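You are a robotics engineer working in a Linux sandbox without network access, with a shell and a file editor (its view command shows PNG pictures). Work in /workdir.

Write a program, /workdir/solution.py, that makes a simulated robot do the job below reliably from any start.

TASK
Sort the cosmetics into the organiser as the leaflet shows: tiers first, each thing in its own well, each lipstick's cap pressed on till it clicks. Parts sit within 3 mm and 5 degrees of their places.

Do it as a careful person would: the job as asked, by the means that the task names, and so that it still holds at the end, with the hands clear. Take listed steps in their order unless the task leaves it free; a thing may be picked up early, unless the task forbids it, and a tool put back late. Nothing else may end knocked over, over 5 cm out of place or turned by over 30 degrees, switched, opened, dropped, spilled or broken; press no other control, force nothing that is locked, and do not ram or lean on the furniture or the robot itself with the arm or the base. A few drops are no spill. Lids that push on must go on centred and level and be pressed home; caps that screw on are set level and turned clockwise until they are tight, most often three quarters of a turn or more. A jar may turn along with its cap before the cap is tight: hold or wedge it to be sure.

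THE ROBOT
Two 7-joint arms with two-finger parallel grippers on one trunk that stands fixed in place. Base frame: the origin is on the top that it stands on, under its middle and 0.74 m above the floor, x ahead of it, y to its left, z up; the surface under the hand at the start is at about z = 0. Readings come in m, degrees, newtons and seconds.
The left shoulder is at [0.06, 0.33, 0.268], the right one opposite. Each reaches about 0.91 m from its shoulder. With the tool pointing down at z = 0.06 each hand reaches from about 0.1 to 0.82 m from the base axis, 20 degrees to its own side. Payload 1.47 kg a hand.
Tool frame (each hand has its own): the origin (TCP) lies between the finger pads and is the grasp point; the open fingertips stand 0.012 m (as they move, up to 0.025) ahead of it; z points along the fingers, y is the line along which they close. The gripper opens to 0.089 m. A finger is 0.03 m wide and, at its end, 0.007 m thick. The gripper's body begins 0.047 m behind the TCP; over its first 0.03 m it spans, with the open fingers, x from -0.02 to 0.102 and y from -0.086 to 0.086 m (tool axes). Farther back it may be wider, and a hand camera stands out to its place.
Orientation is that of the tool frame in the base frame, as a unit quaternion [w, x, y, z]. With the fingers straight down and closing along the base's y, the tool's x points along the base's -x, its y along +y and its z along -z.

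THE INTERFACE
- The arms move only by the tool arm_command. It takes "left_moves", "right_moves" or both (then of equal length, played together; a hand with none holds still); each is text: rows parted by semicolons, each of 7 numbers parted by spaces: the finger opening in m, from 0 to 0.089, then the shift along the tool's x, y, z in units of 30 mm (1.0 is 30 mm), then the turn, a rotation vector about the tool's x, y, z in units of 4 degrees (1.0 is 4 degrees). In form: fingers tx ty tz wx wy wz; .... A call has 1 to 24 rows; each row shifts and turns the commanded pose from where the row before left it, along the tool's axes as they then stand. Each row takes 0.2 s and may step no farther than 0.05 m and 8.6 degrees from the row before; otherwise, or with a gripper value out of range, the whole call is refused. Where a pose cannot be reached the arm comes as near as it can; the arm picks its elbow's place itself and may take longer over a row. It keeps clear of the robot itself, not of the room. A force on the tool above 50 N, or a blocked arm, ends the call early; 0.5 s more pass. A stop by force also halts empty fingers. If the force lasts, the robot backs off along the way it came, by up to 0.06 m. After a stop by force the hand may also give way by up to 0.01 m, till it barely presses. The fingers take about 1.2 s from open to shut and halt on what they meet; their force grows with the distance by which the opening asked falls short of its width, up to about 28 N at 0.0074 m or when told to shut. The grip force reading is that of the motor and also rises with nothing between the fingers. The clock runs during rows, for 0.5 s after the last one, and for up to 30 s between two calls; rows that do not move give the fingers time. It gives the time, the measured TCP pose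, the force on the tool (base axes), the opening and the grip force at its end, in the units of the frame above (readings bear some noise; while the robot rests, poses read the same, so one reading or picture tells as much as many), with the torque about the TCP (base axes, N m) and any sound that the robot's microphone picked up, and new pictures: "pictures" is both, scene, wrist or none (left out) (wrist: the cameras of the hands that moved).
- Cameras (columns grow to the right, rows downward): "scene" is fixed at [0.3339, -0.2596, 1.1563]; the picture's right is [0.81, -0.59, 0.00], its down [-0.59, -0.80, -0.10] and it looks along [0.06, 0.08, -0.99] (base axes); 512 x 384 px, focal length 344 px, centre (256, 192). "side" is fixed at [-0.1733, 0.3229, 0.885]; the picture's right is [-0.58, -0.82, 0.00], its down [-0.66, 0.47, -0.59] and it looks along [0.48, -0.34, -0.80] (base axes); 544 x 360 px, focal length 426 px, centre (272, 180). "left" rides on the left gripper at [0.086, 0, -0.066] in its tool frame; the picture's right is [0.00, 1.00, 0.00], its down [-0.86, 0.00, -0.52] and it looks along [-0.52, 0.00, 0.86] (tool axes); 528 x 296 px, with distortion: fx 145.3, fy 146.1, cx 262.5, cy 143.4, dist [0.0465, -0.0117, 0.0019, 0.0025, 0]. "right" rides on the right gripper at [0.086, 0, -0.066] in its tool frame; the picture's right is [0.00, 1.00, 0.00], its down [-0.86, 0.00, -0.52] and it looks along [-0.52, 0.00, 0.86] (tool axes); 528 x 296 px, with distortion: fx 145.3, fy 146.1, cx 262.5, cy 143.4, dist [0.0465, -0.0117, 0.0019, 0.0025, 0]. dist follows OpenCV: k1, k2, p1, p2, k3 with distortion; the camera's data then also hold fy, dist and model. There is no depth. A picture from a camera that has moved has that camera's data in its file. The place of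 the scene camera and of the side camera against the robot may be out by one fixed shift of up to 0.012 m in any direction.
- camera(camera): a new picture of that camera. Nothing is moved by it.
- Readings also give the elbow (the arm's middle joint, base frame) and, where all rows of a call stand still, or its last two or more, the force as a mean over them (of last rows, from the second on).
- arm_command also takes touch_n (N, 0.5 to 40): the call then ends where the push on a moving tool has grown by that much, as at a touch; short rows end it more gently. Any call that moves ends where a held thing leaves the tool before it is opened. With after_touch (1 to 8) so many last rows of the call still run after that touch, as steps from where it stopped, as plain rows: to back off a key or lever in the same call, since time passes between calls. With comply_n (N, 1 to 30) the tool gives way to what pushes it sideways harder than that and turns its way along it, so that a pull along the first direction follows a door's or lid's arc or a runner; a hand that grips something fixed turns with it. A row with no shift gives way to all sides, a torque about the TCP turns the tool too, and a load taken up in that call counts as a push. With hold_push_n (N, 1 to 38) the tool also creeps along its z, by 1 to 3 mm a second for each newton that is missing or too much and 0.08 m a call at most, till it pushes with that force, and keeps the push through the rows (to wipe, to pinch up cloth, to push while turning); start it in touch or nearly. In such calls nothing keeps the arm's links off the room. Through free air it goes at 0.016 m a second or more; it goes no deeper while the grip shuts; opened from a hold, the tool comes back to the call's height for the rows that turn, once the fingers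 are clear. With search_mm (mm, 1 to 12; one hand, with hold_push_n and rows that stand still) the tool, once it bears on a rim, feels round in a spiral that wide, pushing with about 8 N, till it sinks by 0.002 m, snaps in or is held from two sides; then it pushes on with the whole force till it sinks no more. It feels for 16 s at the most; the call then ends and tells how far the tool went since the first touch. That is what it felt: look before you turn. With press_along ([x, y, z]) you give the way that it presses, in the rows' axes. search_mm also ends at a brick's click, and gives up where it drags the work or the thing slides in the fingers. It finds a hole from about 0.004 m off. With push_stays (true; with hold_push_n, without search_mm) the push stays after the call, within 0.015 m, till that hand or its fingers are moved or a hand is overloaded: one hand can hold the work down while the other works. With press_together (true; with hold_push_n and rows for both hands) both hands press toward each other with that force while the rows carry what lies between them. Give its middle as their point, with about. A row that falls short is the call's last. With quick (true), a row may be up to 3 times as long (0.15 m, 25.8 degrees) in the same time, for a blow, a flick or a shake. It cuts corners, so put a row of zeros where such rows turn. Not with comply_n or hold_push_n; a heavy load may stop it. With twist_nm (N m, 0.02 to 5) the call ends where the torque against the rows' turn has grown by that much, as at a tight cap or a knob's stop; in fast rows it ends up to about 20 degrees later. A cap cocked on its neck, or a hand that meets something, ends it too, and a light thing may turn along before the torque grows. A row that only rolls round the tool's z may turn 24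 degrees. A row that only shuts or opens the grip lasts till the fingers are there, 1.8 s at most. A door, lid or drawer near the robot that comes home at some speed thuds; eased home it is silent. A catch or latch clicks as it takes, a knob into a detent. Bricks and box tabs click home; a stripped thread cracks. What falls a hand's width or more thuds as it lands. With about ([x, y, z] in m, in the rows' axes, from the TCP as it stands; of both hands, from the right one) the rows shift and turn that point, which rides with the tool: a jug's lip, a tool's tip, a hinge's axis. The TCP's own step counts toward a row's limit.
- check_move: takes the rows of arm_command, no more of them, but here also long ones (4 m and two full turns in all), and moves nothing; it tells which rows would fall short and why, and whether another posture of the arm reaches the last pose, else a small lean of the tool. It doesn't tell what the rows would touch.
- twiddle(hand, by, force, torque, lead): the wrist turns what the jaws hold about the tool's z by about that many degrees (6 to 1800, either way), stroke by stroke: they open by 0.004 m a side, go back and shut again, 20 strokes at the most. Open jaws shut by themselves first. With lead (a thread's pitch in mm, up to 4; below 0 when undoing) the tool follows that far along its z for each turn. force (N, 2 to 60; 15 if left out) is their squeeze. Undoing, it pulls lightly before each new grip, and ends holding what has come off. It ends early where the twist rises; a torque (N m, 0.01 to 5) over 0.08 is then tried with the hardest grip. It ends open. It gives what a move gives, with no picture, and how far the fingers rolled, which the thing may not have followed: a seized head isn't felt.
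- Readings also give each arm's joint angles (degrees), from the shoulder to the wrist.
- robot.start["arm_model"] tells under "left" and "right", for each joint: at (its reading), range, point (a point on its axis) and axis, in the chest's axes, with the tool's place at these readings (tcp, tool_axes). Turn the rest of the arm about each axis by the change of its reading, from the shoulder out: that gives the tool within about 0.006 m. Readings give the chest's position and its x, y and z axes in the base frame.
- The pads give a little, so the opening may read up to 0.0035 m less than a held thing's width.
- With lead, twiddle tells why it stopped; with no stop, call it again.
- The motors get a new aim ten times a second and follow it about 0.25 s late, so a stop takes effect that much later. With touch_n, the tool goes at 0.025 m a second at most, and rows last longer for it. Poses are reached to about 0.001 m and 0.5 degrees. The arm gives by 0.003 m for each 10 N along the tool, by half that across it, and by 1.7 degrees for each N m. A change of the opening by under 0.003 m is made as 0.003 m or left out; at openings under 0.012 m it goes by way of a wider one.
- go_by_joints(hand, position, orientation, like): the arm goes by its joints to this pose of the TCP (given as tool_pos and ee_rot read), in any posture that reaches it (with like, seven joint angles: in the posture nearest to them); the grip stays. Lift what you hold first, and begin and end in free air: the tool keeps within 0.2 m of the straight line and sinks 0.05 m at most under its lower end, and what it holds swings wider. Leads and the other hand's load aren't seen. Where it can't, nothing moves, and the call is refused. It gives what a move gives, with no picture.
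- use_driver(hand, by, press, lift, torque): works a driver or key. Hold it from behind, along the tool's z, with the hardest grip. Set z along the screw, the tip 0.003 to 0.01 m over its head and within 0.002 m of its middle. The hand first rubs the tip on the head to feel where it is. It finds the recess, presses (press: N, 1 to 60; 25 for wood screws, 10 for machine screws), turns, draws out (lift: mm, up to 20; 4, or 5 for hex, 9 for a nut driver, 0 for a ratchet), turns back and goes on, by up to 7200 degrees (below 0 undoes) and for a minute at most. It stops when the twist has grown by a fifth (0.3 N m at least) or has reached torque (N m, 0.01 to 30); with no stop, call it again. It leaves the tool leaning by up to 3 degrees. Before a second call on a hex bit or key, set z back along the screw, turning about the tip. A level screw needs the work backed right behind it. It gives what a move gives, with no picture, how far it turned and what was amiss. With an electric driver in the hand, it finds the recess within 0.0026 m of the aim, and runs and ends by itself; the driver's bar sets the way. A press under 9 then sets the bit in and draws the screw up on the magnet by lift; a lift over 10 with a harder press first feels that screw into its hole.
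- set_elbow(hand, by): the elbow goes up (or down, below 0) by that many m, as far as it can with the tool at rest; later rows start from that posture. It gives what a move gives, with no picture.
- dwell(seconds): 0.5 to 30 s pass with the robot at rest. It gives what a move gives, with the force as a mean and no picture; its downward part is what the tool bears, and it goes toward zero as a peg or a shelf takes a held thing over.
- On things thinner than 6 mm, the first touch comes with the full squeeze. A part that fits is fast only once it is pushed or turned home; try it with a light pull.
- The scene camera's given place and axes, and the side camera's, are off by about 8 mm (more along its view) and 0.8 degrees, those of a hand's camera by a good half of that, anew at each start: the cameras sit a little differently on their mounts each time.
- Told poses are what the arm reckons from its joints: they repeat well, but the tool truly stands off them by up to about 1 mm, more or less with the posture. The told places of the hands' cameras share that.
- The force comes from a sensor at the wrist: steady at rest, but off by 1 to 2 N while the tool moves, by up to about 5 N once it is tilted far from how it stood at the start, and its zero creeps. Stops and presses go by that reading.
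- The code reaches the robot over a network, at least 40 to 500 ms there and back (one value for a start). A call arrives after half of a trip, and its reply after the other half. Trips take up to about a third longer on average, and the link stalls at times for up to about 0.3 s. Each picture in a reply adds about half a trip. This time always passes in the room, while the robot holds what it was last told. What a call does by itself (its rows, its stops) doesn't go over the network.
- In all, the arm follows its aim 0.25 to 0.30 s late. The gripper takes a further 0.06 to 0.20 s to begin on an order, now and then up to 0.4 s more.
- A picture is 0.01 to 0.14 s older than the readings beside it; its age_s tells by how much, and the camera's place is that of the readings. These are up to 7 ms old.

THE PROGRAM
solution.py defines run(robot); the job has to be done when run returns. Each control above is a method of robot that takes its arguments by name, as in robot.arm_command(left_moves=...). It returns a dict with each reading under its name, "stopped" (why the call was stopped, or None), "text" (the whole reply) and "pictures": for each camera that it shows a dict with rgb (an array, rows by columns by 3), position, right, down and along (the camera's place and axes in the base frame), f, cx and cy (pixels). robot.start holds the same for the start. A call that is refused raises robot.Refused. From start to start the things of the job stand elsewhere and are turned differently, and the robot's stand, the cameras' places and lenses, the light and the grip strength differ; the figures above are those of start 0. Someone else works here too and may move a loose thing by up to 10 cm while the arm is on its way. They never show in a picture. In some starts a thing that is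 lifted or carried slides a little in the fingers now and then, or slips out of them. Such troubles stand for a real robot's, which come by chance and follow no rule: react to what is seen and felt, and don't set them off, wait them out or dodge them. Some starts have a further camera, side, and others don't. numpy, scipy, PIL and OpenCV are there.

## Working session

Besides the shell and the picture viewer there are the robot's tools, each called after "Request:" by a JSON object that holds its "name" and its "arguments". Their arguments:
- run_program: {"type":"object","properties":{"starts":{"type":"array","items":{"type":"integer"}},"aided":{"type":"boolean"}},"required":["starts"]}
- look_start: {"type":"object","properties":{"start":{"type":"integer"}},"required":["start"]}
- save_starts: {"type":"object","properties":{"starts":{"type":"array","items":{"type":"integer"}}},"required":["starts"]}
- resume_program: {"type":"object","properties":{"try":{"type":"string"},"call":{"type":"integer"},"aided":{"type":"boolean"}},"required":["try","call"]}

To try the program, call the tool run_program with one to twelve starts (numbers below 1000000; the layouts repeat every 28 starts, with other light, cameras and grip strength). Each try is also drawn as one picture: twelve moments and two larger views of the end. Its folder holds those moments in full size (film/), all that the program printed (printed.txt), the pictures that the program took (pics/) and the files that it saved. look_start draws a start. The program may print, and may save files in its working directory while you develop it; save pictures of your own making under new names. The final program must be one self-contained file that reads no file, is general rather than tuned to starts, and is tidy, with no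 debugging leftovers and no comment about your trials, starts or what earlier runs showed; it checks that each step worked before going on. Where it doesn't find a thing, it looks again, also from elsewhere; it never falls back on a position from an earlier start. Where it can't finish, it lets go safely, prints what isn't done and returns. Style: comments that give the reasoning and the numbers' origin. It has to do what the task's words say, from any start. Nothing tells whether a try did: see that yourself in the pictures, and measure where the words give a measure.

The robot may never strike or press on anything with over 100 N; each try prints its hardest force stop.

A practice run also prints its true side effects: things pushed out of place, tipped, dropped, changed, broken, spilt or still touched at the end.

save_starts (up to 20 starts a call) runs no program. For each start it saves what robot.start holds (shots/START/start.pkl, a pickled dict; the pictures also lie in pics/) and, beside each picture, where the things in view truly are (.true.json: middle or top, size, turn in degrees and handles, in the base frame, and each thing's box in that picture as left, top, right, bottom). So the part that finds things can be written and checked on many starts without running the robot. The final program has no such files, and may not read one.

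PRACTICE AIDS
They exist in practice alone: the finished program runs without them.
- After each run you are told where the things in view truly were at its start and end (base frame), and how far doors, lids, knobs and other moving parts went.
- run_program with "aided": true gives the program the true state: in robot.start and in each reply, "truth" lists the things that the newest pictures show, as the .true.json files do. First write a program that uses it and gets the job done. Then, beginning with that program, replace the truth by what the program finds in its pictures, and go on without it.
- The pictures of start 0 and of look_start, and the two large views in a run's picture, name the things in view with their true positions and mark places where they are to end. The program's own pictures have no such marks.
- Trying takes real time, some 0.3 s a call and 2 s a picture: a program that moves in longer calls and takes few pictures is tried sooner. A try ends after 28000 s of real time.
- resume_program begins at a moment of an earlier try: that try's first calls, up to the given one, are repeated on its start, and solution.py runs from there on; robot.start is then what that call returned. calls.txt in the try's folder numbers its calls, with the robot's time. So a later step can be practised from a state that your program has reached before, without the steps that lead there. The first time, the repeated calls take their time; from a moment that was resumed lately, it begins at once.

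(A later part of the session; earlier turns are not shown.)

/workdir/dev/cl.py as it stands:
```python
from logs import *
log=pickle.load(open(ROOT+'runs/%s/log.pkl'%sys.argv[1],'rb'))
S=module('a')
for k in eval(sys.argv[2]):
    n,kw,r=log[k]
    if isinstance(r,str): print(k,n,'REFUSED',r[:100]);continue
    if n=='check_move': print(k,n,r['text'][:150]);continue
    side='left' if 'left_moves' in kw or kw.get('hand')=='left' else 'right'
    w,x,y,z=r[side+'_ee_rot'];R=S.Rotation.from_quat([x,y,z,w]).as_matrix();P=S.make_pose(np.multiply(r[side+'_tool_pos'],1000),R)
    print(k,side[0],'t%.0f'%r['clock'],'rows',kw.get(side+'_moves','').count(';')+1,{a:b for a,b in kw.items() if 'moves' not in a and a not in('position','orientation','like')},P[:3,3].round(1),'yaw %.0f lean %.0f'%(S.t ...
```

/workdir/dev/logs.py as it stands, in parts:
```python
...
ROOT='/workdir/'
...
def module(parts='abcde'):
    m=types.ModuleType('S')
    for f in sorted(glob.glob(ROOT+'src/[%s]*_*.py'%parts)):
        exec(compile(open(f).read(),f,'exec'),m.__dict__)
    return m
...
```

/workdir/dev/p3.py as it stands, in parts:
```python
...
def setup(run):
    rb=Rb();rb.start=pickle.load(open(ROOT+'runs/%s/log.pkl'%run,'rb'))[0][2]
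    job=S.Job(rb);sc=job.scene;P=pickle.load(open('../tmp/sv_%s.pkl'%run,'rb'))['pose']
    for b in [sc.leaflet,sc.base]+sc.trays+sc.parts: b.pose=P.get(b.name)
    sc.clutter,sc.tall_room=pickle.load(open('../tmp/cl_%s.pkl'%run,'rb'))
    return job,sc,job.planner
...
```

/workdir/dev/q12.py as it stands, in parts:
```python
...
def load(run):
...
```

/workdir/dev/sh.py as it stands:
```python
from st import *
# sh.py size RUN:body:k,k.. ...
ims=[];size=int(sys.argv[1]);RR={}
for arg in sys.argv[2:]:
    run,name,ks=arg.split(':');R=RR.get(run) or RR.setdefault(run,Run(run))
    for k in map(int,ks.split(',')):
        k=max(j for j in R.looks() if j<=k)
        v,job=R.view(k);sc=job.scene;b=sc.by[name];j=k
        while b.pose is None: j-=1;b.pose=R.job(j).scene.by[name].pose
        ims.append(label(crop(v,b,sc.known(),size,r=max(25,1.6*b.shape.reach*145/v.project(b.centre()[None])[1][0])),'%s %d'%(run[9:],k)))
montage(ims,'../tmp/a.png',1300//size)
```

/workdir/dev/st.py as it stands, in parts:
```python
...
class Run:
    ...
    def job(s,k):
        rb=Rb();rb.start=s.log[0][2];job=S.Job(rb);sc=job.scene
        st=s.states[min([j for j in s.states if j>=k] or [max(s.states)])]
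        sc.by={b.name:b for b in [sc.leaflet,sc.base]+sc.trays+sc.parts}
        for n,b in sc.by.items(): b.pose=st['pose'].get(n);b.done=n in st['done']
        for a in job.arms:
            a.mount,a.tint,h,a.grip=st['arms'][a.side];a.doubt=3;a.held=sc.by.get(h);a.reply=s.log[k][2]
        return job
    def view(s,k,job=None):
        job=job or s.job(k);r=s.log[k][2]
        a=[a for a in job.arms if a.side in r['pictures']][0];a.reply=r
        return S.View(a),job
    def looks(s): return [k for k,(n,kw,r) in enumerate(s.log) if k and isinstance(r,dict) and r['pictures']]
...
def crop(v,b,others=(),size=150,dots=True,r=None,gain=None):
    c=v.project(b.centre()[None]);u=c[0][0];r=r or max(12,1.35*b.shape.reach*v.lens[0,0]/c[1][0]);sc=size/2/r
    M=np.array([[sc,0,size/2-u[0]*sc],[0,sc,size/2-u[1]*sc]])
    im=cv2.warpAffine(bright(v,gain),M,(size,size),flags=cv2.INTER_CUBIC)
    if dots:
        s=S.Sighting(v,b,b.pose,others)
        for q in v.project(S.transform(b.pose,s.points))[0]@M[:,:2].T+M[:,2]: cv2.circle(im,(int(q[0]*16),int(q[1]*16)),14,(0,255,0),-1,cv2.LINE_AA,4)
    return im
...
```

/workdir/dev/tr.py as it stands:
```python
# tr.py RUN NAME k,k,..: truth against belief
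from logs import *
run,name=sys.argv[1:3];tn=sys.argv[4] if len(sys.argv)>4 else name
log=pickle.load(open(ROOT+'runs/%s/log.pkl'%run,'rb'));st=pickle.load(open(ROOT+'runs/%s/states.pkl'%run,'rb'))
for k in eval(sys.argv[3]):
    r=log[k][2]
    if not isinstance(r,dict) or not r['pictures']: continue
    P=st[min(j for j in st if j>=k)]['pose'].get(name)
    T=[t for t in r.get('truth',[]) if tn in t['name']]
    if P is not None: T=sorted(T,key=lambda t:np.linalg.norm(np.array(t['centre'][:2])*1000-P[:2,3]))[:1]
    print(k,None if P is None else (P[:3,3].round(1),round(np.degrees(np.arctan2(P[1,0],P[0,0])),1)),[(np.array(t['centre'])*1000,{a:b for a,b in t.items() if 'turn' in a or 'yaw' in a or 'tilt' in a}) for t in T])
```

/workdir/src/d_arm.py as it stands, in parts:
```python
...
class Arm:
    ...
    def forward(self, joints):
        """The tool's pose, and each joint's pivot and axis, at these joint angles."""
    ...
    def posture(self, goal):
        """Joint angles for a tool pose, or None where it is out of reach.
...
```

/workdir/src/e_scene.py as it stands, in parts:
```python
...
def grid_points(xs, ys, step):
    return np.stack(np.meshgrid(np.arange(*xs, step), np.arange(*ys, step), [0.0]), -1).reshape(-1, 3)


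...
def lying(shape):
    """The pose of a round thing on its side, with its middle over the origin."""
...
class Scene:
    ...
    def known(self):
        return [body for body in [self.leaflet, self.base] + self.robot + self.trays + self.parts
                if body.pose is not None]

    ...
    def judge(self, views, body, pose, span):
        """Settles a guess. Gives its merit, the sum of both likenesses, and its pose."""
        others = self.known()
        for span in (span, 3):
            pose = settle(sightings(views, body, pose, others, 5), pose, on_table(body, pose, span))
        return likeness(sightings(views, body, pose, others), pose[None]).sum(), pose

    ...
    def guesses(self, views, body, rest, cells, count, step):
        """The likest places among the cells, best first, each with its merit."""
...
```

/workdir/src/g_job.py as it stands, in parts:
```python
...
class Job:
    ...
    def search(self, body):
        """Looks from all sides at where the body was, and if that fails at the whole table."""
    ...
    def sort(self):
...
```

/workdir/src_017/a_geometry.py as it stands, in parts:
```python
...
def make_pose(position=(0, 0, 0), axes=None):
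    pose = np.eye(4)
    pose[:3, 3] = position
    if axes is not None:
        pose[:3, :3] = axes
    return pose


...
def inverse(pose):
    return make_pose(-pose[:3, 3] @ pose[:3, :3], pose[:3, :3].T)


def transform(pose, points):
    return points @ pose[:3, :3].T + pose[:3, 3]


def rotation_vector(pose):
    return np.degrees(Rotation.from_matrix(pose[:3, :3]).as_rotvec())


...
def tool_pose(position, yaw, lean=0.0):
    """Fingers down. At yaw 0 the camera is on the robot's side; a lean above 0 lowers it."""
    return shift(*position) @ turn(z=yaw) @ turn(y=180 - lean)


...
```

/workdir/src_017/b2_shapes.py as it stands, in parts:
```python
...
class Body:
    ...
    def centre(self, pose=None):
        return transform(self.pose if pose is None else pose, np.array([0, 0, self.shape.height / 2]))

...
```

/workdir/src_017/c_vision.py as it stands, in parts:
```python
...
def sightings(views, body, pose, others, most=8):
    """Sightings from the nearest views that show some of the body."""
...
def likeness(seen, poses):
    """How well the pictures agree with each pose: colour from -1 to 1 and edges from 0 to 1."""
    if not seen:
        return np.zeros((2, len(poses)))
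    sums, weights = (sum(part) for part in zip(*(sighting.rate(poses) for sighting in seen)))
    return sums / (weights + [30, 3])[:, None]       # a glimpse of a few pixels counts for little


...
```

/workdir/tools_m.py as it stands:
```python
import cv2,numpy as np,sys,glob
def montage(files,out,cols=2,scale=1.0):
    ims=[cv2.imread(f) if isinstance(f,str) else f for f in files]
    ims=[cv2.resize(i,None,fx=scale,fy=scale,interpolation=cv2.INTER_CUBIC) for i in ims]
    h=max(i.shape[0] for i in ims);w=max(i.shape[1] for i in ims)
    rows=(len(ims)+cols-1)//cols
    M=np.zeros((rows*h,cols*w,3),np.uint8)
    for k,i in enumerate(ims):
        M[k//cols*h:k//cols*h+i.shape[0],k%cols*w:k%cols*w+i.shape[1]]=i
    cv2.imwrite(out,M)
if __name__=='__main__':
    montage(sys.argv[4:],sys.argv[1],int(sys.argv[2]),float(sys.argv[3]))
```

```bash
cd /workdir/dev; python3 cl.py 021_start42 'range(975,989)' 300; python3 - <<'E'
import pickle
log=pickle.load(open('/workdir/runs/021_start42/log.pkl','rb'))
for k in (980,): print(log[k][2]['text'][:700])
E
cd ..; grep -hE " (insert|PUSH|SEARCH) " runs/021_*/notes.txt | awk '{print $2}' | sort | uniq -c; grep -E -B2 " SEARCH " runs/021_*/notes.txt | cut -c15-130
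```

```text
975 l t1976 rows 1 {'touch_n': 5.0} [226.4 138.1 137.8] yaw -135 lean 0 F [-1.  -0.4 -0.2] w 21.2 
976 l t1977 rows 1 {'touch_n': 5.0} [227.6 138.  137.7] yaw -135 lean 0 F [-0.9 -0.4  0.3] w 21.2 
977 l t1978 rows 1 {'touch_n': 5.0} [226.5 137.9 137.4] yaw -134 lean 0 F [-0.7 -0.8 -0.2] w 21.2 
978 l t1982 rows 24 {'touch_n': 5.0} [227.2 137.9 116.5] yaw -134 lean 0 F [-0.8 -0.5  0.5] w 21.2 stopped in row 17 (left hand): the force on the tool changed by as much as was asked; the commanded pose now lies on the row's line, as far along as the tool got
979 l t1984 rows 8 {'hold_push_n': 8} [227.1 136.9 116.3] yaw -134 lean 0 F [-0.5  1.5  8. ] w 21.2 
980 l t1989 rows 20 {'hold_push_n': 8} [227.  137.2 116.2] yaw -134 lean 0 F [-0.5  0.8  6.2] w 21.2 
981 l t1990 rows 3 {} [226.3 137.6 142.8] yaw -134 lean 0 F [-0.8 -0.3 -0.4] w 21.2 
982 l t1991 rows 1 {'pictures': 'wrist'} [226.4 137.6 142.6] yaw -134 lean 0 F [-0.8 -0.4 -0.4] w 21.2 
983 l t1992 rows 2 {'touch_n': 5.0} [227.1 138.2 137.4] yaw -135 lean 0 F [-0.8 -0.9 -0.3] w 21.2 
984 l t1993 rows 1 {'touch_n': 5.0} [227.1 138.  138.4] yaw -135 lean 0 F [-0.5 -0.4 -0.3] w 21.2 
985 l t1994 rows 1 {'touch_n': 5.0} [227.2 138.  138.3] yaw -134 lean 0 F [-0.6 -0.5 -0.2] w 21.2 
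986 l t1998 rows 24 {'touch_n': 5.0} [227.9 137.4 116.4] yaw -134 lean 0 F [-0.7 -0.1  0.6] w 21.2 stopped in row 18 (left hand): the force on the tool changed by as much as was asked; the commanded pose now lies on the row's line, as far along as the tool got
987 l t2000 rows 8 {'hold_push_n': 8} [228.3 137.2 116.1] yaw -135 lean 0 F [-1.   1.2  8.6] w 21.2 
988 l t2005 rows 20 {'hold_push_n': 8} [228.1 137.3 115.9] yaw -135 lean 0 F [-0.8  1.3  8.3] w 21.2 
clock: 1988.9
left_tool_pos: [0.227, 0.1372, 0.1162]
left_ee_rot: [0.001, 0.922, 0.388, 0.0]
left_ft_force: [-0.5, 0.8, 6.2]
left_mean force: [-0.73, 1.31, 7.75]
left_ft_torque: [0.15, -0.13, -0.01]
left_gripper_width: 0.0212
left_grasp_force: 28.1
left_joint angles: [59.1, -35.7, -11.5, 167.7, -9.1, 47.7, 101.4]
left_elbow: [0.003, 0.446, 0.5361]
right_tool_pos: [0.201, -0.7806, 0.3524]
right_ee_rot: [-0.002, 0.767, -0.641, 0.0]
right_ft_force: [1.0, 0.1, 0.1]
right_mean force: [1.03, 0.04, 0.11]
right_ft_torque: [-0.02, 0.14, -0.01]
right_gripper_width: 0.0496
right_grasp_force: 0.0
right_joint angles: [-147.5, 42.6, 107.0, 94.8, -40.6, 97.8, 38.2]
right_elbow: [-0.071, -0.4731, 0.4941]
le
     41 PUSH
     41 SEARCH
    156 insert
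30/notes.txt-107 confirm base 1.66 1.66 1.14 [.08 .12] .05
30/notes.txt-108 PUSH [.22 .68 5.2] 11.0
30/notes.txt:109 SEARCH [.06 -.07 -.16] 5.4  it sank and bears again, or i

30/notes.txt-275 confirm base 0 0 0 [.00 .00] .00
30/notes.txt-276 PUSH [.03 .28 5.2] 8.9
30/notes.txt:277 SEARCH [-.37 -1.13 -.73] -.68  it sank and bears again, or i

30/notes.txt-676 insert kabuki [-.73 .31 18.7] 18.8
30/notes.txt-677 PUSH [-.27 .20 -.01] .09
30/notes.txt:678 SEARCH [.03 .20 -.01] .09 

30/notes.txt-1129 insert aloe [.50 .58 18.2] 18.3
30/notes.txt-1130 PUSH [.45 .57 18.2] 18.3
30/notes.txt:1131 SEARCH [.18 .88 -.74] -.43 it sank and bears again, or is

30/notes.txt-1202 insert primer [-.99 -.10 18.1] 18.1
30/notes.txt-1203 PUSH [-1.01 -.18 .26] .28
30/notes.txt:1204 SEARCH [-1.01 -.23 .27] .31 

30/notes.txt-1234 insert milk [-.13 -.88 17.7] 17.7
30/notes.txt-1235 PUSH [-.73 -.55 -.27] -.26
30/notes.txt:1236 SEARCH [-.73 -.68 -.27] -.25 

30/notes.txt-1888 insert pink cap [.66 1.13 18.7] 18.8
30/notes.txt-1889 PUSH [-1.18 -3.0 1.75] 1.88
30/notes.txt:1890 SEARCH [-.88 -2.73 1.25] 1.38 

32/notes.txt-162 confirm base 0 0 0 [.00 .00] .00
32/notes.txt-163 PUSH [.14 .95 -.16] .52
32/notes.txt:164 SEARCH [.14 .95 -.26] .42 

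32/notes.txt-500 insert kabuki [.37 -.77 18.8] 18.9
32/notes.txt-501 PUSH [.47 -.32 .14] .23
32/notes.txt:502 SEARCH [.87 -.47 .04] .09 

32/notes.txt-568 insert tube [.61 .04 18.8] 18.9
32/notes.txt-569 PUSH [.40 .25 .15] .20
32/notes.txt:570 SEARCH [.50 .05 .25] .30 

32/notes.txt-607 insert blusher [.57 -.28 18.9] 19.0
32/notes.txt-608 PUSH [1.10 -.12 .24] .28
32/notes.txt:609 SEARCH [1.20 -.12 .14] .18 

32/notes.txt-703 insert primer [-.52 -.37 17.4] 17.5
32/notes.txt-704 PUSH [-.74 .09 -.42] -.29
32/notes.txt:705 SEARCH [-.45 .33 -.42] -.32 

32/notes.txt-735 insert milk [.00 .43 16.9] 16.9
32/notes.txt-736 PUSH [.29 .48 -.70] -.70
32/notes.txt:737 SEARCH [.31 .65 -.70] -.66 

32/notes.txt-767 insert foundation [.24 -.08 17.3] 17.3
32/notes.txt-768 PUSH [.39 .17 -.94] -.91
32/notes.txt:769 SEARCH [.39 .17 -.94] -.91 

32/notes.txt-1036 insert red cap [.86 .97 18.6] 18.6
32/notes.txt-1037 PUSH [.77 .54 18.3] 18.4
32/notes.txt:1038 SEARCH [.77 .53 18.3] 18.3 

34/notes.txt-114 confirm base 1.63 1.69 1.15 [.30 .08] .01
34/notes.txt-115 PUSH [-.05 .12 5.9] 10.4
34/notes.txt:116 SEARCH [.11 -1.47 .51] .86  it sank and bears again, or i

34/notes.txt-468 insert kabuki [.89 -.53 20.0] 20.1
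34/notes.txt-469 PUSH [1.67 -.91 19.0] 19.1
34/notes.txt:470 SEARCH [.31 -1.77 -.08] .20  it sank and bears again, or i

34/notes.txt-1147 insert purple lipstick [.22 .59 14.2] 14.2
34/notes.txt-1148 PUSH [.62 .69 .29] .32
34/notes.txt:1149 SEARCH [.75 1.02 .30] .35 

36/notes.txt-1281 insert purple lipstick [.11 -.51 13.9] 14.0
36/notes.txt-1282 PUSH [.31 -.61 13.8] 13.9
36/notes.txt:1283 SEARCH [.62 -.59 .03] .08 it sank and bears again, or is

36/notes.txt-1380 insert red cap [.62 1.20 18.9] 18.9
36/notes.txt-1381 PUSH [-1.78 -2.01 .95] 1.04
36/notes.txt:1382 SEARCH [-1.48 -2.11 .65] .74 

39/notes.txt-479 insert kabuki [.12 -.07 20.3] 20.3
39/notes.txt-480 PUSH [.31 -.69 3.4] 3.4
39/notes.txt:481 SEARCH [1.23 -.65 .29] .30 

39/notes.txt-722 insert primer [-.29 -.18 18.3] 18.4
39/notes.txt-723 PUSH [-.13 .12 .41] .51
39/notes.txt:724 SEARCH [-.14 .57 .42] .49 

42/notes.txt-513 insert kabuki [-.36 .07 18.0] 18.1
42/notes.txt-514 PUSH [-.52 -.08 -.68] -.65
42/notes.txt:515 SEARCH [-.51 .05 -.68] -.66 

42/notes.txt-608 insert blusher [-.73 -.34 18.7] 18.8
42/notes.txt-609 PUSH [-.61 -.46 18.7] 18.8
42/notes.txt:610 SEARCH [-.20 -.33 -.13] .37 it sank and bears again, or is

42/notes.txt-792 insert glitter [1.18 -.04 12.7] 12.7
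42/notes.txt-793 PUSH [1.10 -.12 12.5] 12.5
42/notes.txt:794 SEARCH [3.5 .27 -.09] .88 it sank and bears again, or is

42/notes.txt-947 insert purple lipstick [.66 .50 13.6] 13.6
42/notes.txt-948 PUSH [2.96 1.36 -.18] -.13
42/notes.txt:949 SEARCH [2.96 1.16 -.18] -.13 

42/notes.txt-978 insert red cap [.37 -.20 18.6] 18.6
42/notes.txt-979 PUSH [.44 -1.13 18.4] 18.4
42/notes.txt:980 SEARCH [.29 -.95 18.3] 18.3 

42/notes.txt-986 insert red cap [.56 -.61 18.4] 18.4
42/notes.txt-987 PUSH [1.12 -.74 18.1] 18.1
42/notes.txt:988 SEARCH [.92 -.64 17.9] 17.9 

42/notes.txt-994 insert red cap [.03 -.95 18.3] 18.3
42/notes.txt-995 PUSH [.61 -1.02 18.2] 18.2
42/notes.txt:996 SEARCH [.61 -1.22 18.2] 18.2 

42/notes.txt-1029 insert red cap [.82 -.86 18.8] 18.8
42/notes.txt-1030 PUSH [1.69 -.86 18.7] 18.7
42/notes.txt:1031 SEARCH [1.68 -1.02 18.7] 18.7 

42/notes.txt-1037 insert red cap [.31 -.54 18.2] 18.3
42/notes.txt-1038 PUSH [.89 -.83 17.9] 18.0
42/notes.txt:1039 SEARCH [.77 -.37 .74] .84 

42/notes.txt-1093 insert pink cap [-.03 .28 19.2] 19.3
42/notes.txt-1094 PUSH [1.22 1.85 18.9] 19.0
42/notes.txt:1095 SEARCH [.52 1.35 18.4] 18.5 

42/notes.txt-1101 insert pink cap [-.21 1.16 18.9] 18.9
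42/notes.txt-1102 PUSH [.78 1.65 18.8] 18.8
42/notes.txt:1103 SEARCH [.75 1.73 18.8] 18.8 

49/notes.txt-171 confirm base 1.63 1.65 1.22 [-.26 -.07] .04
49/notes.txt-172 PUSH [.48 .47 10.5] 10.9
49/notes.txt:173 SEARCH [-.84 -.23 -.57] -.28  it sank and bears again, or i

49/notes.txt-493 insert kabuki [-.61 -.90 18.8] 18.9
49/notes.txt-494 PUSH [-.02 -.87 -.09] -.02
49/notes.txt:495 SEARCH [.44 -.86 -.09] -.07 

49/notes.txt-592 insert blusher [-.60 .74 18.9] 18.9
49/notes.txt-593 PUSH [-.80 .34 1.05] 1.09
49/notes.txt:594 SEARCH [-.40 .54 .75] .79 

49/notes.txt-826 insert wax [.88 .33 5.9] 6.1
49/notes.txt-827 PUSH [2.10 -.27 5.3] 5.5
49/notes.txt:828 SEARCH [2.08 .03 5.3] 5.4 

49/notes.txt-923 insert purple lipstick [1.33 .16 13.2] 13.3
49/notes.txt-924 PUSH [1.23 .16 12.5] 12.6
49/notes.txt:925 SEARCH [1.45 .71 -.32] .15 

49/notes.txt-1003 insert pink cap [.62 .63 18.5] 18.6
49/notes.txt-1004 PUSH [-2.11 -3.7 2.62] 2.67
49/notes.txt:1005 SEARCH [-1.53 -2.96 .89] .96 

51/notes.txt-108 confirm base 1.50 1.62 1.09 [.16 .08] .04
51/notes.txt-109 PUSH [.43 2.18 5.4] 10.8
51/notes.txt:110 SEARCH [-.08 -.22 -.41] 4.1  it sank and bears again, or i

51/notes.txt-788 insert primer [-.18 .57 18.6] 18.6
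51/notes.txt-789 PUSH [-.43 .32 9.7] 9.7
51/notes.txt:790 SEARCH [-.08 .02 .47] .53 
```

```bash
cd /workdir/dev; export OMP_NUM_THREADS=1; f(){ python3 tr.py "$@" | sed 's/np.float64//;s/array//g' | grep -v '\[\]$' | cut -c1-150; echo; }; f 021_start36 'low tier' 'range(60,125)' | tail -12; f 021_start30 'high tier' 'range(130,185)';f 021_start30 tube 'range(700,790)'|tail -9; python3 cl.py 021_start30 'range(145,151)' 60; cat > q30.py <<'E'
from st import *
R=Run('021_start51');job=R.job(80);sc=job.scene
V=[R.view(k,job)[0] for k in R.looks() if k<80]
b=sc.by['pink cap'];P=R.job(1600).scene.by['pink cap'].pose;print(P[:3,3],b.pose)
m,p=sc.judge(V,b,P,5);print(m,p[:3,3],S.likeness(S.sightings(V,b,p,sc.known()),p[None]))
cells=S.grid_points(*sc.REACHED,5.0)
print([(round(m,2),b.centre(p).round()) for m,p in sc.guesses(V,b,S.lying(b.shape),cells,14,5)])
b.pose=p
ims=[crop(v,b,sc.known(),160,r=30) for v in sorted(V,key=lambda v:np.linalg.norm(v.eye-b.centre()))[:8]]
montage(ims,'../tmp/a.png',8)
E
python3 q30.py
```

```text
79 (([ 270., -352.,    0.]), (-0.1)) [(([ 270., -352.,   13.]), {'yaw': 0.0, 'tilt': 0})]
83 (([ 270.3, -352.3,    0. ]), (-0.2)) [(([ 270., -352.,   13.]), {'yaw': 0.0, 'tilt': 0})]
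88 (([ 270.2, -352.2,    0. ]), (-0.1)) [(([ 270., -352.,   13.]), {'yaw': 0.0, 'tilt': 0})]
92 (([ 470.8, -659.2,  133.4]), (-0.1)) [(([ 470., -659.,  145.]), {'yaw': 0.0, 'tilt': 0})]
99 (([ 470., -660.,    0.]), (0.0)) [(([ 470., -661.,   13.]), {'yaw': 0.0, 'tilt': 0})]
104 None [(([ 470., -661.,   13.]), {'yaw': 0.0, 'tilt': 0})]
107 None [(([ 470., -661.,   13.]), {'yaw': 0.0, 'tilt': 0})]
111 None [(([ 470., -661.,   13.]), {'yaw': 0.0, 'tilt': 0})]
114 None [(([ 470., -661.,   13.]), {'yaw': 0.0, 'tilt': 0})]
119 None [(([ 470., -661.,   13.]), {'yaw': 0.0, 'tilt': 0})]
122 None [(([ 470., -661.,   13.]), {'yaw': 0.0, 'tilt': 0})]

131 (([ 287. , -727.6,    0. ]), (-16.8)) [(([ 286., -729.,   28.]), {'yaw': -17.0, 'tilt': 0})]
135 (([ 287. , -727.6,    0. ]), (-16.8)) [(([ 286., -729.,   28.]), {'yaw': -17.0, 'tilt': 0})]
142 (([ 287. , -727.6,    0. ]), (-16.8)) [(([ 286., -729.,   28.]), {'yaw': -17.0, 'tilt': 0})]
148 (([ 287.1, -727.9,    0. ]), (-16.8)) [(([ 286., -729.,   28.]), {'yaw': -17.0, 'tilt': 0})]
155 None [(([ 237., -762.,   28.]), {'yaw': -16.0, 'tilt': 0})]
158 None [(([ 237., -762.,   28.]), {'yaw': -16.0, 'tilt': 0})]
162 None [(([ 237., -762.,   28.]), {'yaw': -16.0, 'tilt': 0})]
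165 None [(([ 237., -762.,   28.]), {'yaw': -16.0, 'tilt': 0})]
168 None [(([ 237., -762.,   28.]), {'yaw': -16.0, 'tilt': 0})]
171 None [(([ 237., -762.,   28.]), {'yaw': -16.0, 'tilt': 0})]
174 None [(([ 237., -762.,   28.]), {'yaw': -16.0, 'tilt': 0})]
177 None [(([ 237., -762.,   28.]), {'yaw': -16.0, 'tilt': 0})]
180 None [(([ 237., -762.,   28.]), {'yaw': -16.0, 'tilt': 0})]
183 None [(([ 237., -762.,   28.]), {'yaw': -16.0, 'tilt': 0})]

747 (([ 378.2, -162.6,   44. ]), (-89.8)) [(([ 466., -216.,   11.]), {'yaw': 15.0, 'tilt': 94})]
752 None [(([ 466., -216.,   11.]), {'yaw': 15.0, 'tilt': 94})]
755 None [(([ 466., -216.,   11.]), {'yaw': 15.0, 'tilt': 94})]
761 None [(([ 466., -216.,   11.]), {'yaw': 15.0, 'tilt': 94})]
764 None [(([ 466., -216.,   11.]), {'yaw': 15.0, 'tilt': 94})]
767 (([ 454.1, -169.6,   14.5]), (14.5)) [(([ 466., -216.,   11.]), {'yaw': 15.0, 'tilt': 94})]
781 (([ 453.7, -169.4,   14.5]), (14.6)) [(([ 466., -216.,   11.]), {'yaw': 15.0, 'tilt': 94})]
785 (([ 454.4, -169.1,   14.5]), (14.1)) [(([ 466., -216.,   11.]), {'yaw': 15.0, 'tilt': 94})]

145 r t286 rows 3 {} [ 329.  -259.4  156.6] yaw -270 lean 0 F [0.2 0.1 0. ] w 56.8 
146 r t291 rows 22 {} [ 284.9 -728.7  154.7] yaw -197 lean 0 F [-0.1  0.1  0.1] w 56.8 
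147 check_move every row is in reach
148 r t292 rows 1 {'pictures': 'wrist'} [ 285.3 -728.   154.6] yaw -197 lean 0 F [ 0.1  0.2 -0.1] w 56.8 
149 r t293 rows 1 {} [ 286.8 -727.8  155.6] yaw -197 lean 0 F [ 0.1 -0.2  0.1] w 56.8 
150 r t298 rows 23 {'touch_n': 5.0} [ 287.  -728.7   76.4] yaw -197 lean 0 F [0.4 0.7 2.2] w 56.8 stopped in row 23 (right hand): the force on the tool change
[ 443.87 -337.73   10.5 ] None
1.2407496489038672 [ 444.05 -337.34   10.5 ] [[0.5 ]
 [0.74]]
[(np.float64(0.67), array([299., 455.,  11.])), (np.float64(0.66), array([357., 465.,  11.])), (np.float64(0.66), array([364., 494.,  11.])), (np.float64(0.66), array([364., 508.,  11.])), (np.float64(0.64), array([283., 444.,  11.])), (np.float64(0.64), array([323., 472.,  11.])), (np.float64(0.63), array([341., 455.,  11.])), (np.float64(0.62), array([332., 485.,  11.])), (np.float64(0.62), array([318., 494.,  11.])), (np.float64(0.62), array([309., 465.,  11.])), (np.float64(0.62), array([349., 480.,  11.])), (np.float64(0.61), array([299., 481.,  11.])), (np.float64(0.59), array([312., 445.,  11.])), (np.float64(0.56), array([342., 498.,  10.]))]
```

View /workdir/tmp/a.png

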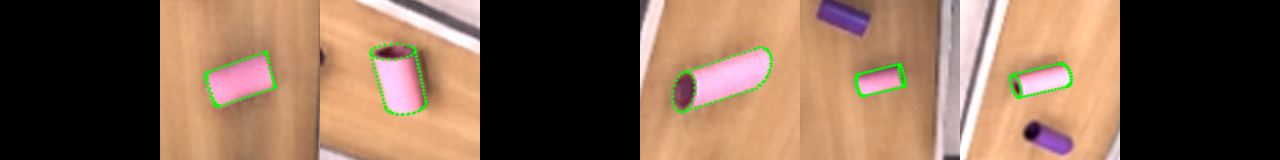

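```bash
cd /workdir; export OMP_NUM_THREADS=1; n(){ awk -v a=$2 -v b=$3 '$1>=a&&$1<=b' runs/021_start$1/notes.txt | grep -vE " nb | stock | found " | cut -c1-140; echo; }; n 30 714 748; n 36 92 99; n 32 1062 1071; cd dev; python3 cl.py 021_start30 'range(733,748)' 60;  python3 tr.py 021_start30 tube 'range(715,748)' | sed 's/np.float64//;s/array//g'; python3 sh.py 250 021_start30:tube:730,736,740,747
```

```text
715 travel right [200 -780 350] -260 room 89.4 1 gap [.22 .43] dq 33.0 
721 travel left [571 104 223] -69.6 room 18.5 2 gap [.98 .33] dq 45.8 
724 confirm tube 1.23 1.41 1.05 [.25 -.21] 1.15
728 confirm tube .92 1.06 .88 [-.38 -.12] 2.54
732 width tube 18.1 16.7 28.7
733 inhand [.70 1.00] [16.3 -19.1]
735 travel left [378 -162 233] -89.8 room 92.7 1 gap [.10 .54] dq 53.1 
737 inhand [.86 1.32] [17.3 -19.9]
737  held tube 1.43 [1.01 .01 .24] .22
737 confirm high tier 0 0 0 [.00 .00] .00
740 inhand [1.49 1.53] [1.52 -1.36]
740  held tube 1.44 [.73 .01 .20] .08
740 confirm high tier 0 0 0 [.00 .00] .00
744 insert tube [.17 -.78 1.91] 2.00
747 confirm high tier 1.25 1.29 .95 [.23 -.23] .03
747 confirm tube -.36 -.16 .20
747 TROUBLE the tube isn't where it was

92 inhand [.58 .62] [.83 .83]
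96 down low tier [.30 -.42 .87]
99 confirm low tier .54 .58 .78
99 TROUBLE the low tier isn't where it was

1062 PLAN home pink cap right 2.36 [.00 .00 45.1] -1.00 15.0 135
1064 travel right [441 -509 199] -120 room 17.9 1 gap [1.64 .32] dq 5.2 
1066 confirm pink cap 1.17 1.20 .94 [-.37 .12] .00
1070 confirm pink cap .26 .26 .42
1070 TROUBLE the pink cap isn't where it was

733 l t1557 rows 1 {'pictures': 'wrist'} [571.5 104.5  78.5] yaw -71 lean 0 F [-1.2 -1.1  1.1] w 18.1 
734 l t1560 rows 13 {} [570.9 104.3 232.8] yaw -71 lean 0 F [-0.9 -0.8  0.8] w 18.1 
735 l t1563 rows 12 {} [ 378.2 -162.2  232.5] yaw -90 lean 0 F [-0.9 -0.7  1.5] w 18.1 
736 check_move every row is in reach
737 l t1564 rows 1 {'pictures': 'wrist'} [ 378.1 -162.3  232.6] yaw -90 lean 0 F [-0.5 -0.8  1. ] w 18.1 
738 l t1566 rows 3 {} [ 378.3 -173.3  248.5] yaw -90 lean 20 F [-1.6 -1.4  1.5] w 18.1 
739 l t1571 rows 22 {'touch_n': 5.0} [ 378.6 -173.   161.1] yaw -89 lean 20 F [-1.6 -1.2  1.1] w 18.1 
740 l t1572 rows 1 {'pictures': 'wrist'} [ 378.6 -173.1  161.6] yaw -89 lean 20 F [-1.3 -1.3  1.1] w 18.1 
741 l t1573 rows 1 {'touch_n': 5.0} [ 378.1 -174.1  158.3] yaw -90 lean 20 F [-1.7 -1.4  1.1] w 18.1 
742 l t1574 rows 1 {'touch_n': 5.0} [ 378.1 -174.9  159.3] yaw -90 lean 19 F [-1.5 -1.1  0.7] w 18.1 
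743 l t1574 rows 1 {'touch_n': 5.0} [ 377.5 -174.   158.3] yaw -90 lean 20 F [-1.7 -1.8  0.8] w 18.1 
744 l t1579 rows 20 {'touch_n': 5.0} [ 378.1 -174.8  135.7] yaw -90 lean 19 F [-1.4 -1.5  1.8] w 18.1 stopped in row 20 (left hand): the force on the tool changed
745 l t1581 rows 3 {} [ 377.8 -174.   135.3] yaw -90 lean 19 F [-1.6 -1.2  1.4] w 29.3 
746 l t1582 rows 5 {} [ 378.2 -174.2  188.3] yaw -90 lean 19 F [-1.6 -1.4  1.3] w 29.3 
747 l t1583 rows 1 {'pictures': 'wrist'} [ 378.2 -174.2  188. ] yaw -90 lean 19 F [-1.4 -1.4  1.1] w 29.3 
724 (([571.7, 104. ,   4. ]), (-68.4)) [(([571., 104.,  53.]), {'yaw': -70.0, 'tilt': 0})]
728 (([571.3, 103.9,   4. ]), (-71.0)) [(([571., 104.,  53.]), {'yaw': -70.0, 'tilt': 0})]
733 (([571.5, 104. ,   4. ]), (-70.6)) [(([572., 104.,  53.]), {'yaw': -70.0, 'tilt': 1})]
737 (([ 378. , -182.4,  144.4]), (-89.9)) [(([ 378., -163.,  207.]), {'yaw': -89.0, 'tilt': 1})]
740 (([ 377.9, -161.4,   71.8]), (-89.4)) [(([ 379., -164.,  138.]), {'yaw': -89.0, 'tilt': 20})]
747 (([ 378.2, -162.6,   44. ]), (-89.8)) [(([ 466., -216.,   11.]), {'yaw': 15.0, 'tilt': 94})]
```

View /workdir/tmp/a.png

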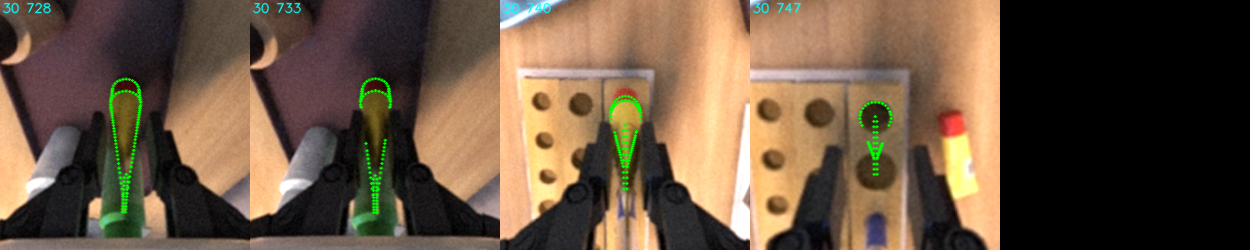

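```bash
cd /workdir/dev; export OMP_NUM_THREADS=1; cat > q31.py <<'E'
from logs import *
S=module('a')
for run in sys.argv[1:]:
    log=pickle.load(open(ROOT+'runs/%s/log.pkl'%run,'rb'));st=pickle.load(open(ROOT+'runs/%s/states.pkl'%run,'rb'))
    N={}
    for l in open(ROOT+'runs/%s/notes.txt'%run):
        if ' inhand ' in l: N[int(l.split()[0])]=l.strip().split('inhand')[1]
    first=None;last=-9
    for k in sorted(N):
        r=log[k][2];s=st[k]
        for side,(m,t,h,g) in s['arms'].items():
            if not h or not isinstance(r,dict) or side not in r['pictures']: continue
            w,x,y,z=r[side+'_ee_rot'];P=S.make_pose(np.multiply(r[side+'_tool_pos'],1000),S.Rotation.from_quat([x,y,z,w]).as_matrix())
            T=sorted(r.get('truth',[]),key=lambda t:np.linalg.norm(np.array(t['centre'])*1000-P[:3,3]))[:1]
            if not T or h.split()[-1][:4] not in T[0]['name'] and h.split()[0] not in T[0]['name']: continue
            c=S.transform(S.inverse(P),np.array(T[0]['centre'])*1000)
            lean=np.degrees(np.arccos(-P[2,2]))
            if any(log[j][1].get(side+'_moves','x').startswith('0.00000') and log[j][1].get(side+'_moves').count(';')==2 for j in (k-1,)) or first is None or first[0]!=h: first=(h,c,T[0]['tilt'],lean,r[side+'_gripper_width'])
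            d=c-first[1]
            if np.linalg.norm(d)>2.2 or abs(T[0]['tilt']-first[2])>2 and abs(lean-first[3])<1: print(run[9:],k,h,d.round(0),'tilt',T[0]['tilt'],'lean %.0f/%.0f'%(lean,first[3]),'w %.1f'%(1000*(r[side+'_gripper_width']-first[4])),N[k])
E
python3 q31.py 021_start{36,39,42,51,30,34,49,32}; cd ..; echo; grep -h inhand runs/021_*/notes.txt | python3 -c "
import sys,re,numpy as np
A=np.array([[float(x) for x in re.findall(r'-?[\d.]+',l)][1:] for l in sys.stdin]);g=A[:,1]-A[:,0]
print(len(A),[(t,int((g>t).sum())) for t in (.04,.1,.2,.3,.45,.6)]);print(A[g>.3])"
```

```text
39 132 low tier [-3.  1.  0.] tilt 0 lean 0/0 w 0.0  [1.37 1.40] [.83 -.83]
51 634 mascara [-2.  0.  3.] tilt 0 lean 0/0 w 0.0  [.45 .68] [2.18 -1.36]
51 637 mascara [-1.  0.  5.] tilt 0 lean 0/0 w 0.0  [.54 .73] [4.0 -.83]
30 107 low tier [ 1.  0. -0.] tilt 3 lean 0/0 w 0.0  [1.26 1.43] [.83 -3.0]
30 819 tube [ 1. -1.  3.] tilt 1 lean 1/0 w -1.3  [.66 .96] [8.8 -5.0]
30 822 tube [ 0. -1.  3.] tilt 0 lean 1/0 w -1.3  [.89 1.31] [18.3 -19.1]
34 114 low tier [-0.  0. -0.] tilt 3 lean 0/0 w 0.0  [1.26 1.45] [-.00 -2.18]
34 499 mascara [-1.  0.  2.] tilt 0 lean 0/0 w 0.0  [.55 .84] [2.18 -1.19]
34 502 mascara [-1. -0.  2.] tilt 0 lean 0/0 w 0.0  [.64 .91] [2.18 .00]
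32 125 middle tier [-1. -2.  3.] tilt 0 lean 0/0 w 0.0  [1.18 1.42] [5.0 -.83]
32 129 middle tier [-0. -2.  4.] tilt 0 lean 0/0 w 0.0  [1.41 1.41] [.00 .00]
32 968 purple lipstick [-0. -1.  3.] tilt 0 lean 0/0 w 0.0  [.62 .90] [2.18 -2.64]

623 [(0.04, 314), (0.1, 143), (0.2, 42), (0.3, 10), (0.45, 1), (0.6, 0)]
[[  0.7    1.    16.3  -19.1 ]
 [  0.86   1.32  17.3  -19.9 ]
 [  0.74   1.16  17.5  -19.9 ]
 [  0.89   1.31  18.3  -19.1 ]
 [  1.04   1.34  18.1  -19.9 ]
 [  0.18   0.56  -3.     3.8 ]
 [  0.84   1.27  15.9  -18.1 ]
 [  0.83   1.2   15.9  -18.3 ]
 [  0.63   0.95   9.   -17.5 ]
 [  1.15   1.45  14.6  -15.6 ]]/workdir/dev/q31.py:17: RuntimeWarning: invalid value encountered in arccos
  lean=np.degrees(np.arccos(-P[2,2]))
```

```bash
cd /workdir; grep -hE "HOME .* tier" runs/021_*/notes.txt | awk '{printf "%s %s %s | ", $3,$5,$6}'; echo; grep -hE "HOME " runs/021_*/notes.txt | grep -v tier | python3 -c "
import sys,re,numpy as np
A=np.array([[float(x) for x in re.findall(r'-?[\d.]+',l)][1:3] for l in sys.stdin]);print(np.sort(np.linalg.norm(A,axis=1))[-8:].round(2))"; grep -h "at home" runs/021_*/notes.txt | cut -d' ' -f4- | sort | awk '{printf "%s | ", $0}' | cut -c1-1500; echo; grep -h "held tube" runs/021_*/notes.txt | cut -c1-60; cat tmp/ed.py
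```

```text
low [-.03 -.47 | middle [.11 -.60 | high [-.14 -.50 | low [-.28 -.15 | middle [.19 -.05 | high [-.10 .02 | low [-.22 -.77 | middle [-.23 .35 | high [-.18 .19 | low [-.14 .43 | middle [.01 .13 | high [.02 -.09 | middle [.12 -.16 | high [-.20 -.15 | middle [-.35 -.47 | high [.12 .06 | low [-.12 .25 | middle [-.35 -.13 | high [.04 -.16 | low [-.29 -.55 | middle [-.09 .50 | high [.11 -.49 | 
[0.7  0.72 0.77 0.87 0.87 1.01 2.42 4.15]
glitter -.12 .67 | glitter .17 .45 | glitter .22 .00 | glitter .23 6.8 | glitter .25 4.0 | glitter .31 1.26 | glitter .32 1.33 | glitter .33 1.30 | glitter .34 1.33 | glitter .34 2.11 | glitter .34 2.40 | glitter .35 1.80 | glitter .35 1.91 | glitter .35 1.92 | glitter .36 1.35 | glitter .36 1.49 | glitter .37 1.30 | glitter .37 1.64 | glitter .40 2.47 | glitter .71 1.35 | high tier -.06 1.91 | high tier -.11 .67 | low tier .04 1.80 | low tier .05 4.6 | low tier .97 2.55 | middle tier -.00 6.4 | middle tier -.06 4.2 | middle tier .98 .67 | pink cap .07 2.24 | pink cap .08 4.0 | pink cap .08 4.2 | pink cap .18 2.70 | pink cap .27 4.6 | pink cap .31 3.6 | pink cap .31 4.0 | pink cap .31 4.1 | pink lipstick .07 1.00 | pink lipstick .07 2.43 | pink lipstick .10 2.67 | pink lipstick .12 1.11 | pink lipstick .13 1.13 | pink lipstick .14 2.40 | pink lipstick .14 2.98 | pink lipstick .15 1.70 | pink lipstick .17 1.31 | pink lipstick .18 .15 | pink lipstick .18 1.64 | pink lipstick .19 2.11 | pink lipstick .20 .12 | pink lipstick .20 .91 | pink lipstick .20 1.33 | pink lipstick .20 3.6 | pink lipstick .21 .47 | pink lipstick .22 .89 | pink lipstick .22 4.3 | pink lipstick .23 2.13 | pink lipstick .24 .24 | pink lipstick .25 .50 | pink lipstick .25 2.13 | pink lipstick .25 2.68 | pink lipstick .25 5.0 | pink lipstick .26 4.5 | pink lipstick .27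 1.27 | pink lipstick .31 .67 | pink lipstick .32 1.67 | pink lipstick .32 2.04 | pink lipstick .33 2.35 | pink lipstick .34 1.67 | pink lipstic

737  held tube 1.43 [1.01 .01 .24] .22
740  held tube 1.44 [.73 .01 .20] .08
819  held tube .70 [.54 -.01 .24] .05
822  held tube .91 [.35 -.06 .28] .06
561  held tube 1.18 [-.03 -.09 -.08] .15
564  held tube 1.05 [-.02 -.03 -.06] .06
528  held tube 1.15 [.06 .01 .06] .01
531  held tube 1.15 [-.10 .01 .01] .02
763  held tube 1.10 [-.45 -.02 .02] .16
766  held tube 1.07 [.38 -.02 -.02] .14
538  held tube .88 [-.50 -.03 .07] .24
541  held tube .83 [-.31 -.03 .01] .07
572  held tube .95 [-.40 -.06 .04] .16
575  held tube .87 [-.25 .00 .08] .16
550  held tube 1.18 [-.05 -.08 .20] .21
553  held tube 1.00 [-.10 -.03 .06] .04
663  held tube 1.08 [.09 .02 .14] .13
666  held tube .96 [.01 .02 .05] .03
def edit(path, *pairs):
    p='/workdir/src/'+path;s=open(p).read()
    for a,b in zip(pairs[::2],pairs[1::2]):
        assert s.count(a)==1,(path,s.count(a),a[:70])
        s=s.replace(a,b)
    open(p,'w').write(s)
def between(path,start,end,new):
    p='/workdir/src/'+path;s=open(p).read()
    assert s.count(start)==1,(path,start)
    i=s.index(start);j=s.index(end,i+1) if end else len(s)
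    open(p,'w').write(s[:i]+new+s[j:])
```

```bash
cd /workdir/dev; export OMP_NUM_THREADS=1; cat > q32.py <<'E'
from p3 import *
from scipy.optimize import least_squares
job,sc,pl=setup('021_start36');arm=job.arms[1]
for j3 in (30,50,80):
  for r in (230,300,380,450,520,600,680,740):
    goal=S.tool_pose((60+r,330,200),20);q=arm.posture(goal)
    if q is None: continue
    x=q.copy()
    for a in np.linspace(0,j3,9):
        def f(v):
            P=arm.forward(v)[0];return np.r_[P[:3,3]-goal[:3,3],5*S.rotation_vector(goal@S.inverse(P)),v[2]-a]
        x=least_squares(f,x).x
    D=np.array([arm.forward(q+(x-q)*t)[0][:3,3]-goal[:3,3] for t in np.linspace(0,1,11)])
    print(j3,r,q.round(),x.round(),'dip %.0f rise %.0f side %.0f'%(D[:,2].min(),D[:,2].max(),np.linalg.norm(D[:,:2],axis=1).max()))
E
python3 q32.py; cat q28.py; python3 q28.py 021_start49 | head -20
```

```text
30 230 [   0.  -51.    0.  161.    0.   69. -160.] [ -36.  -58.   30.  160.   26.   76. -186.] dip -0 rise 8 side 4
30 300 [   0.  -33.    0.  151.    0.   61. -160.] [ -33.  -38.   30.  151.   20.   65. -178.] dip 0 rise 7 side 1
30 380 [   0.  -15.    0.  138.    0.   58. -160.] [ -32.  -18.   30.  137.   10.   58. -168.] dip -0 rise 4 side 0
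30 450 [   0.   -2.    0.  124.    0.   58. -160.] [ -30.   -2.   30.  124.    1.   58. -161.] dip -0 rise 1 side 0
30 520 [   0.   11.    0.  108.    0.   61. -160.] [ -28.   13.   30.  108.   -7.   61. -155.] dip -4 rise -0 side 1
30 600 [   0.   27.    0.   86.    0.   67. -160.] [ -23.   30.   30.   86.  -15.   69. -151.] dip -8 rise -0 side 2
30 680 [   0.   48.    0.   51.    0.   81. -160.] [ -14.   51.   30.   50.  -23.   83. -151.] dip -8 rise -0 side 3
50 230 [   0.  -51.    0.  161.    0.   69. -160.] [ -78.  -93.   48.  155.   52.  109. -219.] dip -0 rise 46 side 30
50 300 [   0.  -33.    0.  151.    0.   61. -160.] [ -60.  -53.   50.  148.   39.   76. -195.] dip 0 rise 31 side 8
50 380 [   0.  -15.    0.  138.    0.   58. -160.] [ -54.  -24.   50.  137.   21.   61. -177.] dip 0 rise 18 side 2
50 450 [   0.   -2.    0.  124.    0.   58. -160.] [ -51.   -3.   50.  124.    3.   58. -162.] dip -0 rise 2 side 0
50 520 [   0.   11.    0.  108.    0.   61. -160.] [ -45.   16.   50.  108.  -14.   62. -150.] dip -13 rise -0 side 3
50 600 [   0.   27.    0.   86.    0.   67. -160.] [ -36.   36.   50.   85.  -28.   72. -143.] dip -25 rise -0 side 9
50 680 [   0.   48.    0.   51.    0.   81. -160.] [ -21.   57.   50.   49.  -40.   88. -146.] dip -22 rise 0 side 13
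80 230 [   0.  -51.    0.  161.    0.   69. -160.] [ -78.  -92.   50.  155.   53.  108. -218.] dip -5 rise 45 side 28
80 300 [   0.  -33.    0.  151.    0.   61. -160.] [ -81.  -78.   58.  145.   56.   97. -212.] dip -3 rise 69 side 28
80 380 [   0.  -15.    0.  138.    0.   58. -160.] [ -85.  -57.   68.  133.   51.   82. -202.] dip -2 rise 88 side 22
80 450 [   0.   -2.    0.  124.    0.   58. -160.] [ -83.  -13.   80.  124.   14.   59. -171.] dip -0 rise 29 side 4
80 520 [   0.   11.    0.  108.    0.   61. -160.] [ -65.   36.   80.  106.  -38.   71. -134.] dip -68 rise -0 side 26
80 600 [   0.   27.    0.   86.    0.   67. -160.] [ -49.   56.   80.   82.  -55.   86. -131.] dip -79 rise -0 side 47
80 680 [   0.   48.    0.   51.    0.   81. -160.] [ -26.   68.   80.   47.  -67.   98. -140.] dip -50 rise -0 side 44
from logs import *
import collections
seen=collections.Counter();n_=0
for run in sys.argv[1:]:
    log=pickle.load(open(ROOT+'runs/%s/log.pkl'%run,'rb'));last=log[0][2]
    for k,(n,kw,r) in enumerate(log):
        if n=='go_by_joints':
            s=kw['hand'];q0=np.array(last[s+'_joint angles']);like=np.array(kw['like']);d=np.linalg.norm(np.subtract(kw['position'],last[s+'_tool_pos']))*1000
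            q1=None if isinstance(r,str) else np.array(r[s+'_joint angles'])
            key=tuple((np.r_[q0[:3],like[:3]]/25).round())
            seen[key]+=1
            if seen[key]==1 and like[0]!=-145:
                f=lambda q:' '.join('%d'%v for v in q.round()[[0,1,2,4,6]])
                print(run[9:],k,s[0],'d%.0f'%d,'from',f(q0),'| like',f(like),'| got',f(q1)+' t%.0f'%(r['clock']-last['clock']) if q1 is not None else 'REFUSED')
        if isinstance(r,dict) and 'left_tool_pos' in r and n!='check_move': last=r
49 39 r d1 from -147 43 107 -41 38 | like -73 -1 0 0 7 | got -83 -1 10 0 7 t3
49 53 r d1 from -50 -12 80 12 117 | like 36 0 0 0 126 | got 27 -1 9 0 126 t3
49 439 r d1 from -133 -32 158 -6 158 | like 46 35 -20 -5 160 | got 49 32 -25 -6 158 t5
49 663 r d0 from -103 -11 166 3 19 | like 64 13 0 0 21 | got 61 11 3 -1 22 t4
49 764 l d1 from -110 50 163 -13 -120 | like 47 -46 0 0 -135 | got 48 -47 -1 0 -134 t4
49 1174 l d1 from -51 -13 81 13 116 | like 36 0 0 0 126 | got 27 -1 9 0 126 t3
```

```bash
cd /workdir; grep -E " travel " runs/021_*/notes.txt | python3 -c "
import sys,re
n=0
for l in sys.stdin:
    n+=1
    m=re.search(r'gap \[(\S+) (\S+)\] dq (\S+)',l)
    if float(m[1])>8 or float(m[2])>2: print(l[9:16],l[l.index(':')+1:].strip()[:175])
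print(n)" | head -40; grep -h "can't come down" runs/021_*/notes.txt | wc -l
```

```text
start36 332 travel left [560 75.7 319] 89.5 room 21.5 5 gap [118 127] dq 173 stopped in row 14 (left hand): the force on the tool passed its limit at 59 N (the readings are from after
start36 360 travel left [530 402 319] -89.6 room 21.7 5 gap [152 102] dq 125 stopped in row 19 (left hand): the force on the tool passed its limit at 54 N (the readings are from after
start36 372 travel left [629 420 271] -180 room 19.4 2 gap [46.3 17.7] dq 17.7 stopped in row 13 (left hand): the force on the tool passed its limit at 58 N (the readings are from aft
start36 394 travel left [518 474 319] -87.4 room 21.4 5 gap [178 87.7] dq 98.7 stopped in row 22 (left hand): the force on the tool passed its limit at 62 N (the readings are from aft
start36 1213 travel right [200 -630 219] -30.0 room 98.9 1 gap [6.6 6.6] dq 125
start36 1228 travel right [560 60.1 299] -150 room .00 3 gap [235 6.2] dq 70.1 stopped in row 10 (right hand): the force on the tool passed its limit at 51 N (the readings are from af
start36 1231 travel right [560 60.1 299] -120 room 30.9 3 gap [242 28.0] dq 67.0 stopped in row 3 (right hand): the force on the tool passed its limit at 93 N (the readings are from a
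start36 1233 travel right [200 -630 219] -.00 room 44.9 1 gap [566 170] dq 109 stopped in row 6 (right hand): the force on the tool passed its limit at 71 N (the readings are from aft
start36 1236 travel right [560 60.0 299] -180 room 43.3 3 gap [344 12.3] dq 73.7 stopped in row 3 (right hand): the force on the tool passed its limit at 64 N (the readings are from a
start36 1239 travel right [560 60.1 259] -90.0 room 21.2 2 gap [370 80.6] dq 66.7 stopped in row 3 (right hand): the force on the tool passed its limit at 73 N (the readings are from 
start39 83 travel left [271 -302 235] -180 room 5.6 3 gap [784 54.2] dq 112 stopped in row 5 (left hand): the force on the tool passed its limit at 55 N (the readings are from after t
start39 86 travel left [271 -302 235] .17 room 36.1 3 gap [789 133] dq 155 stopped in row 4 (left hand): the force on the tool passed its limit at 64 N (the readings are from after th
start39 89 travel left [301 -302 195] -180 room 28.4 2 gap [711 49.9] dq 95.6 stopped in row 8 (left hand): the force on the tool passed its limit at 50 N (the readings are from after
start51 1291 travel left [218 -284 191] 60.0 room 12.5 1 gap [19.9 30.3] dq 33.6
start51 1420 travel left [238 -317 186] 56.0 room 3.5 2 gap [35.7 34.1] dq 34.4
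start51 1547 travel left [223 -319 186] -36.0 room -3.0 2 gap [21.3 79.5] dq 77.0
2338
0
```

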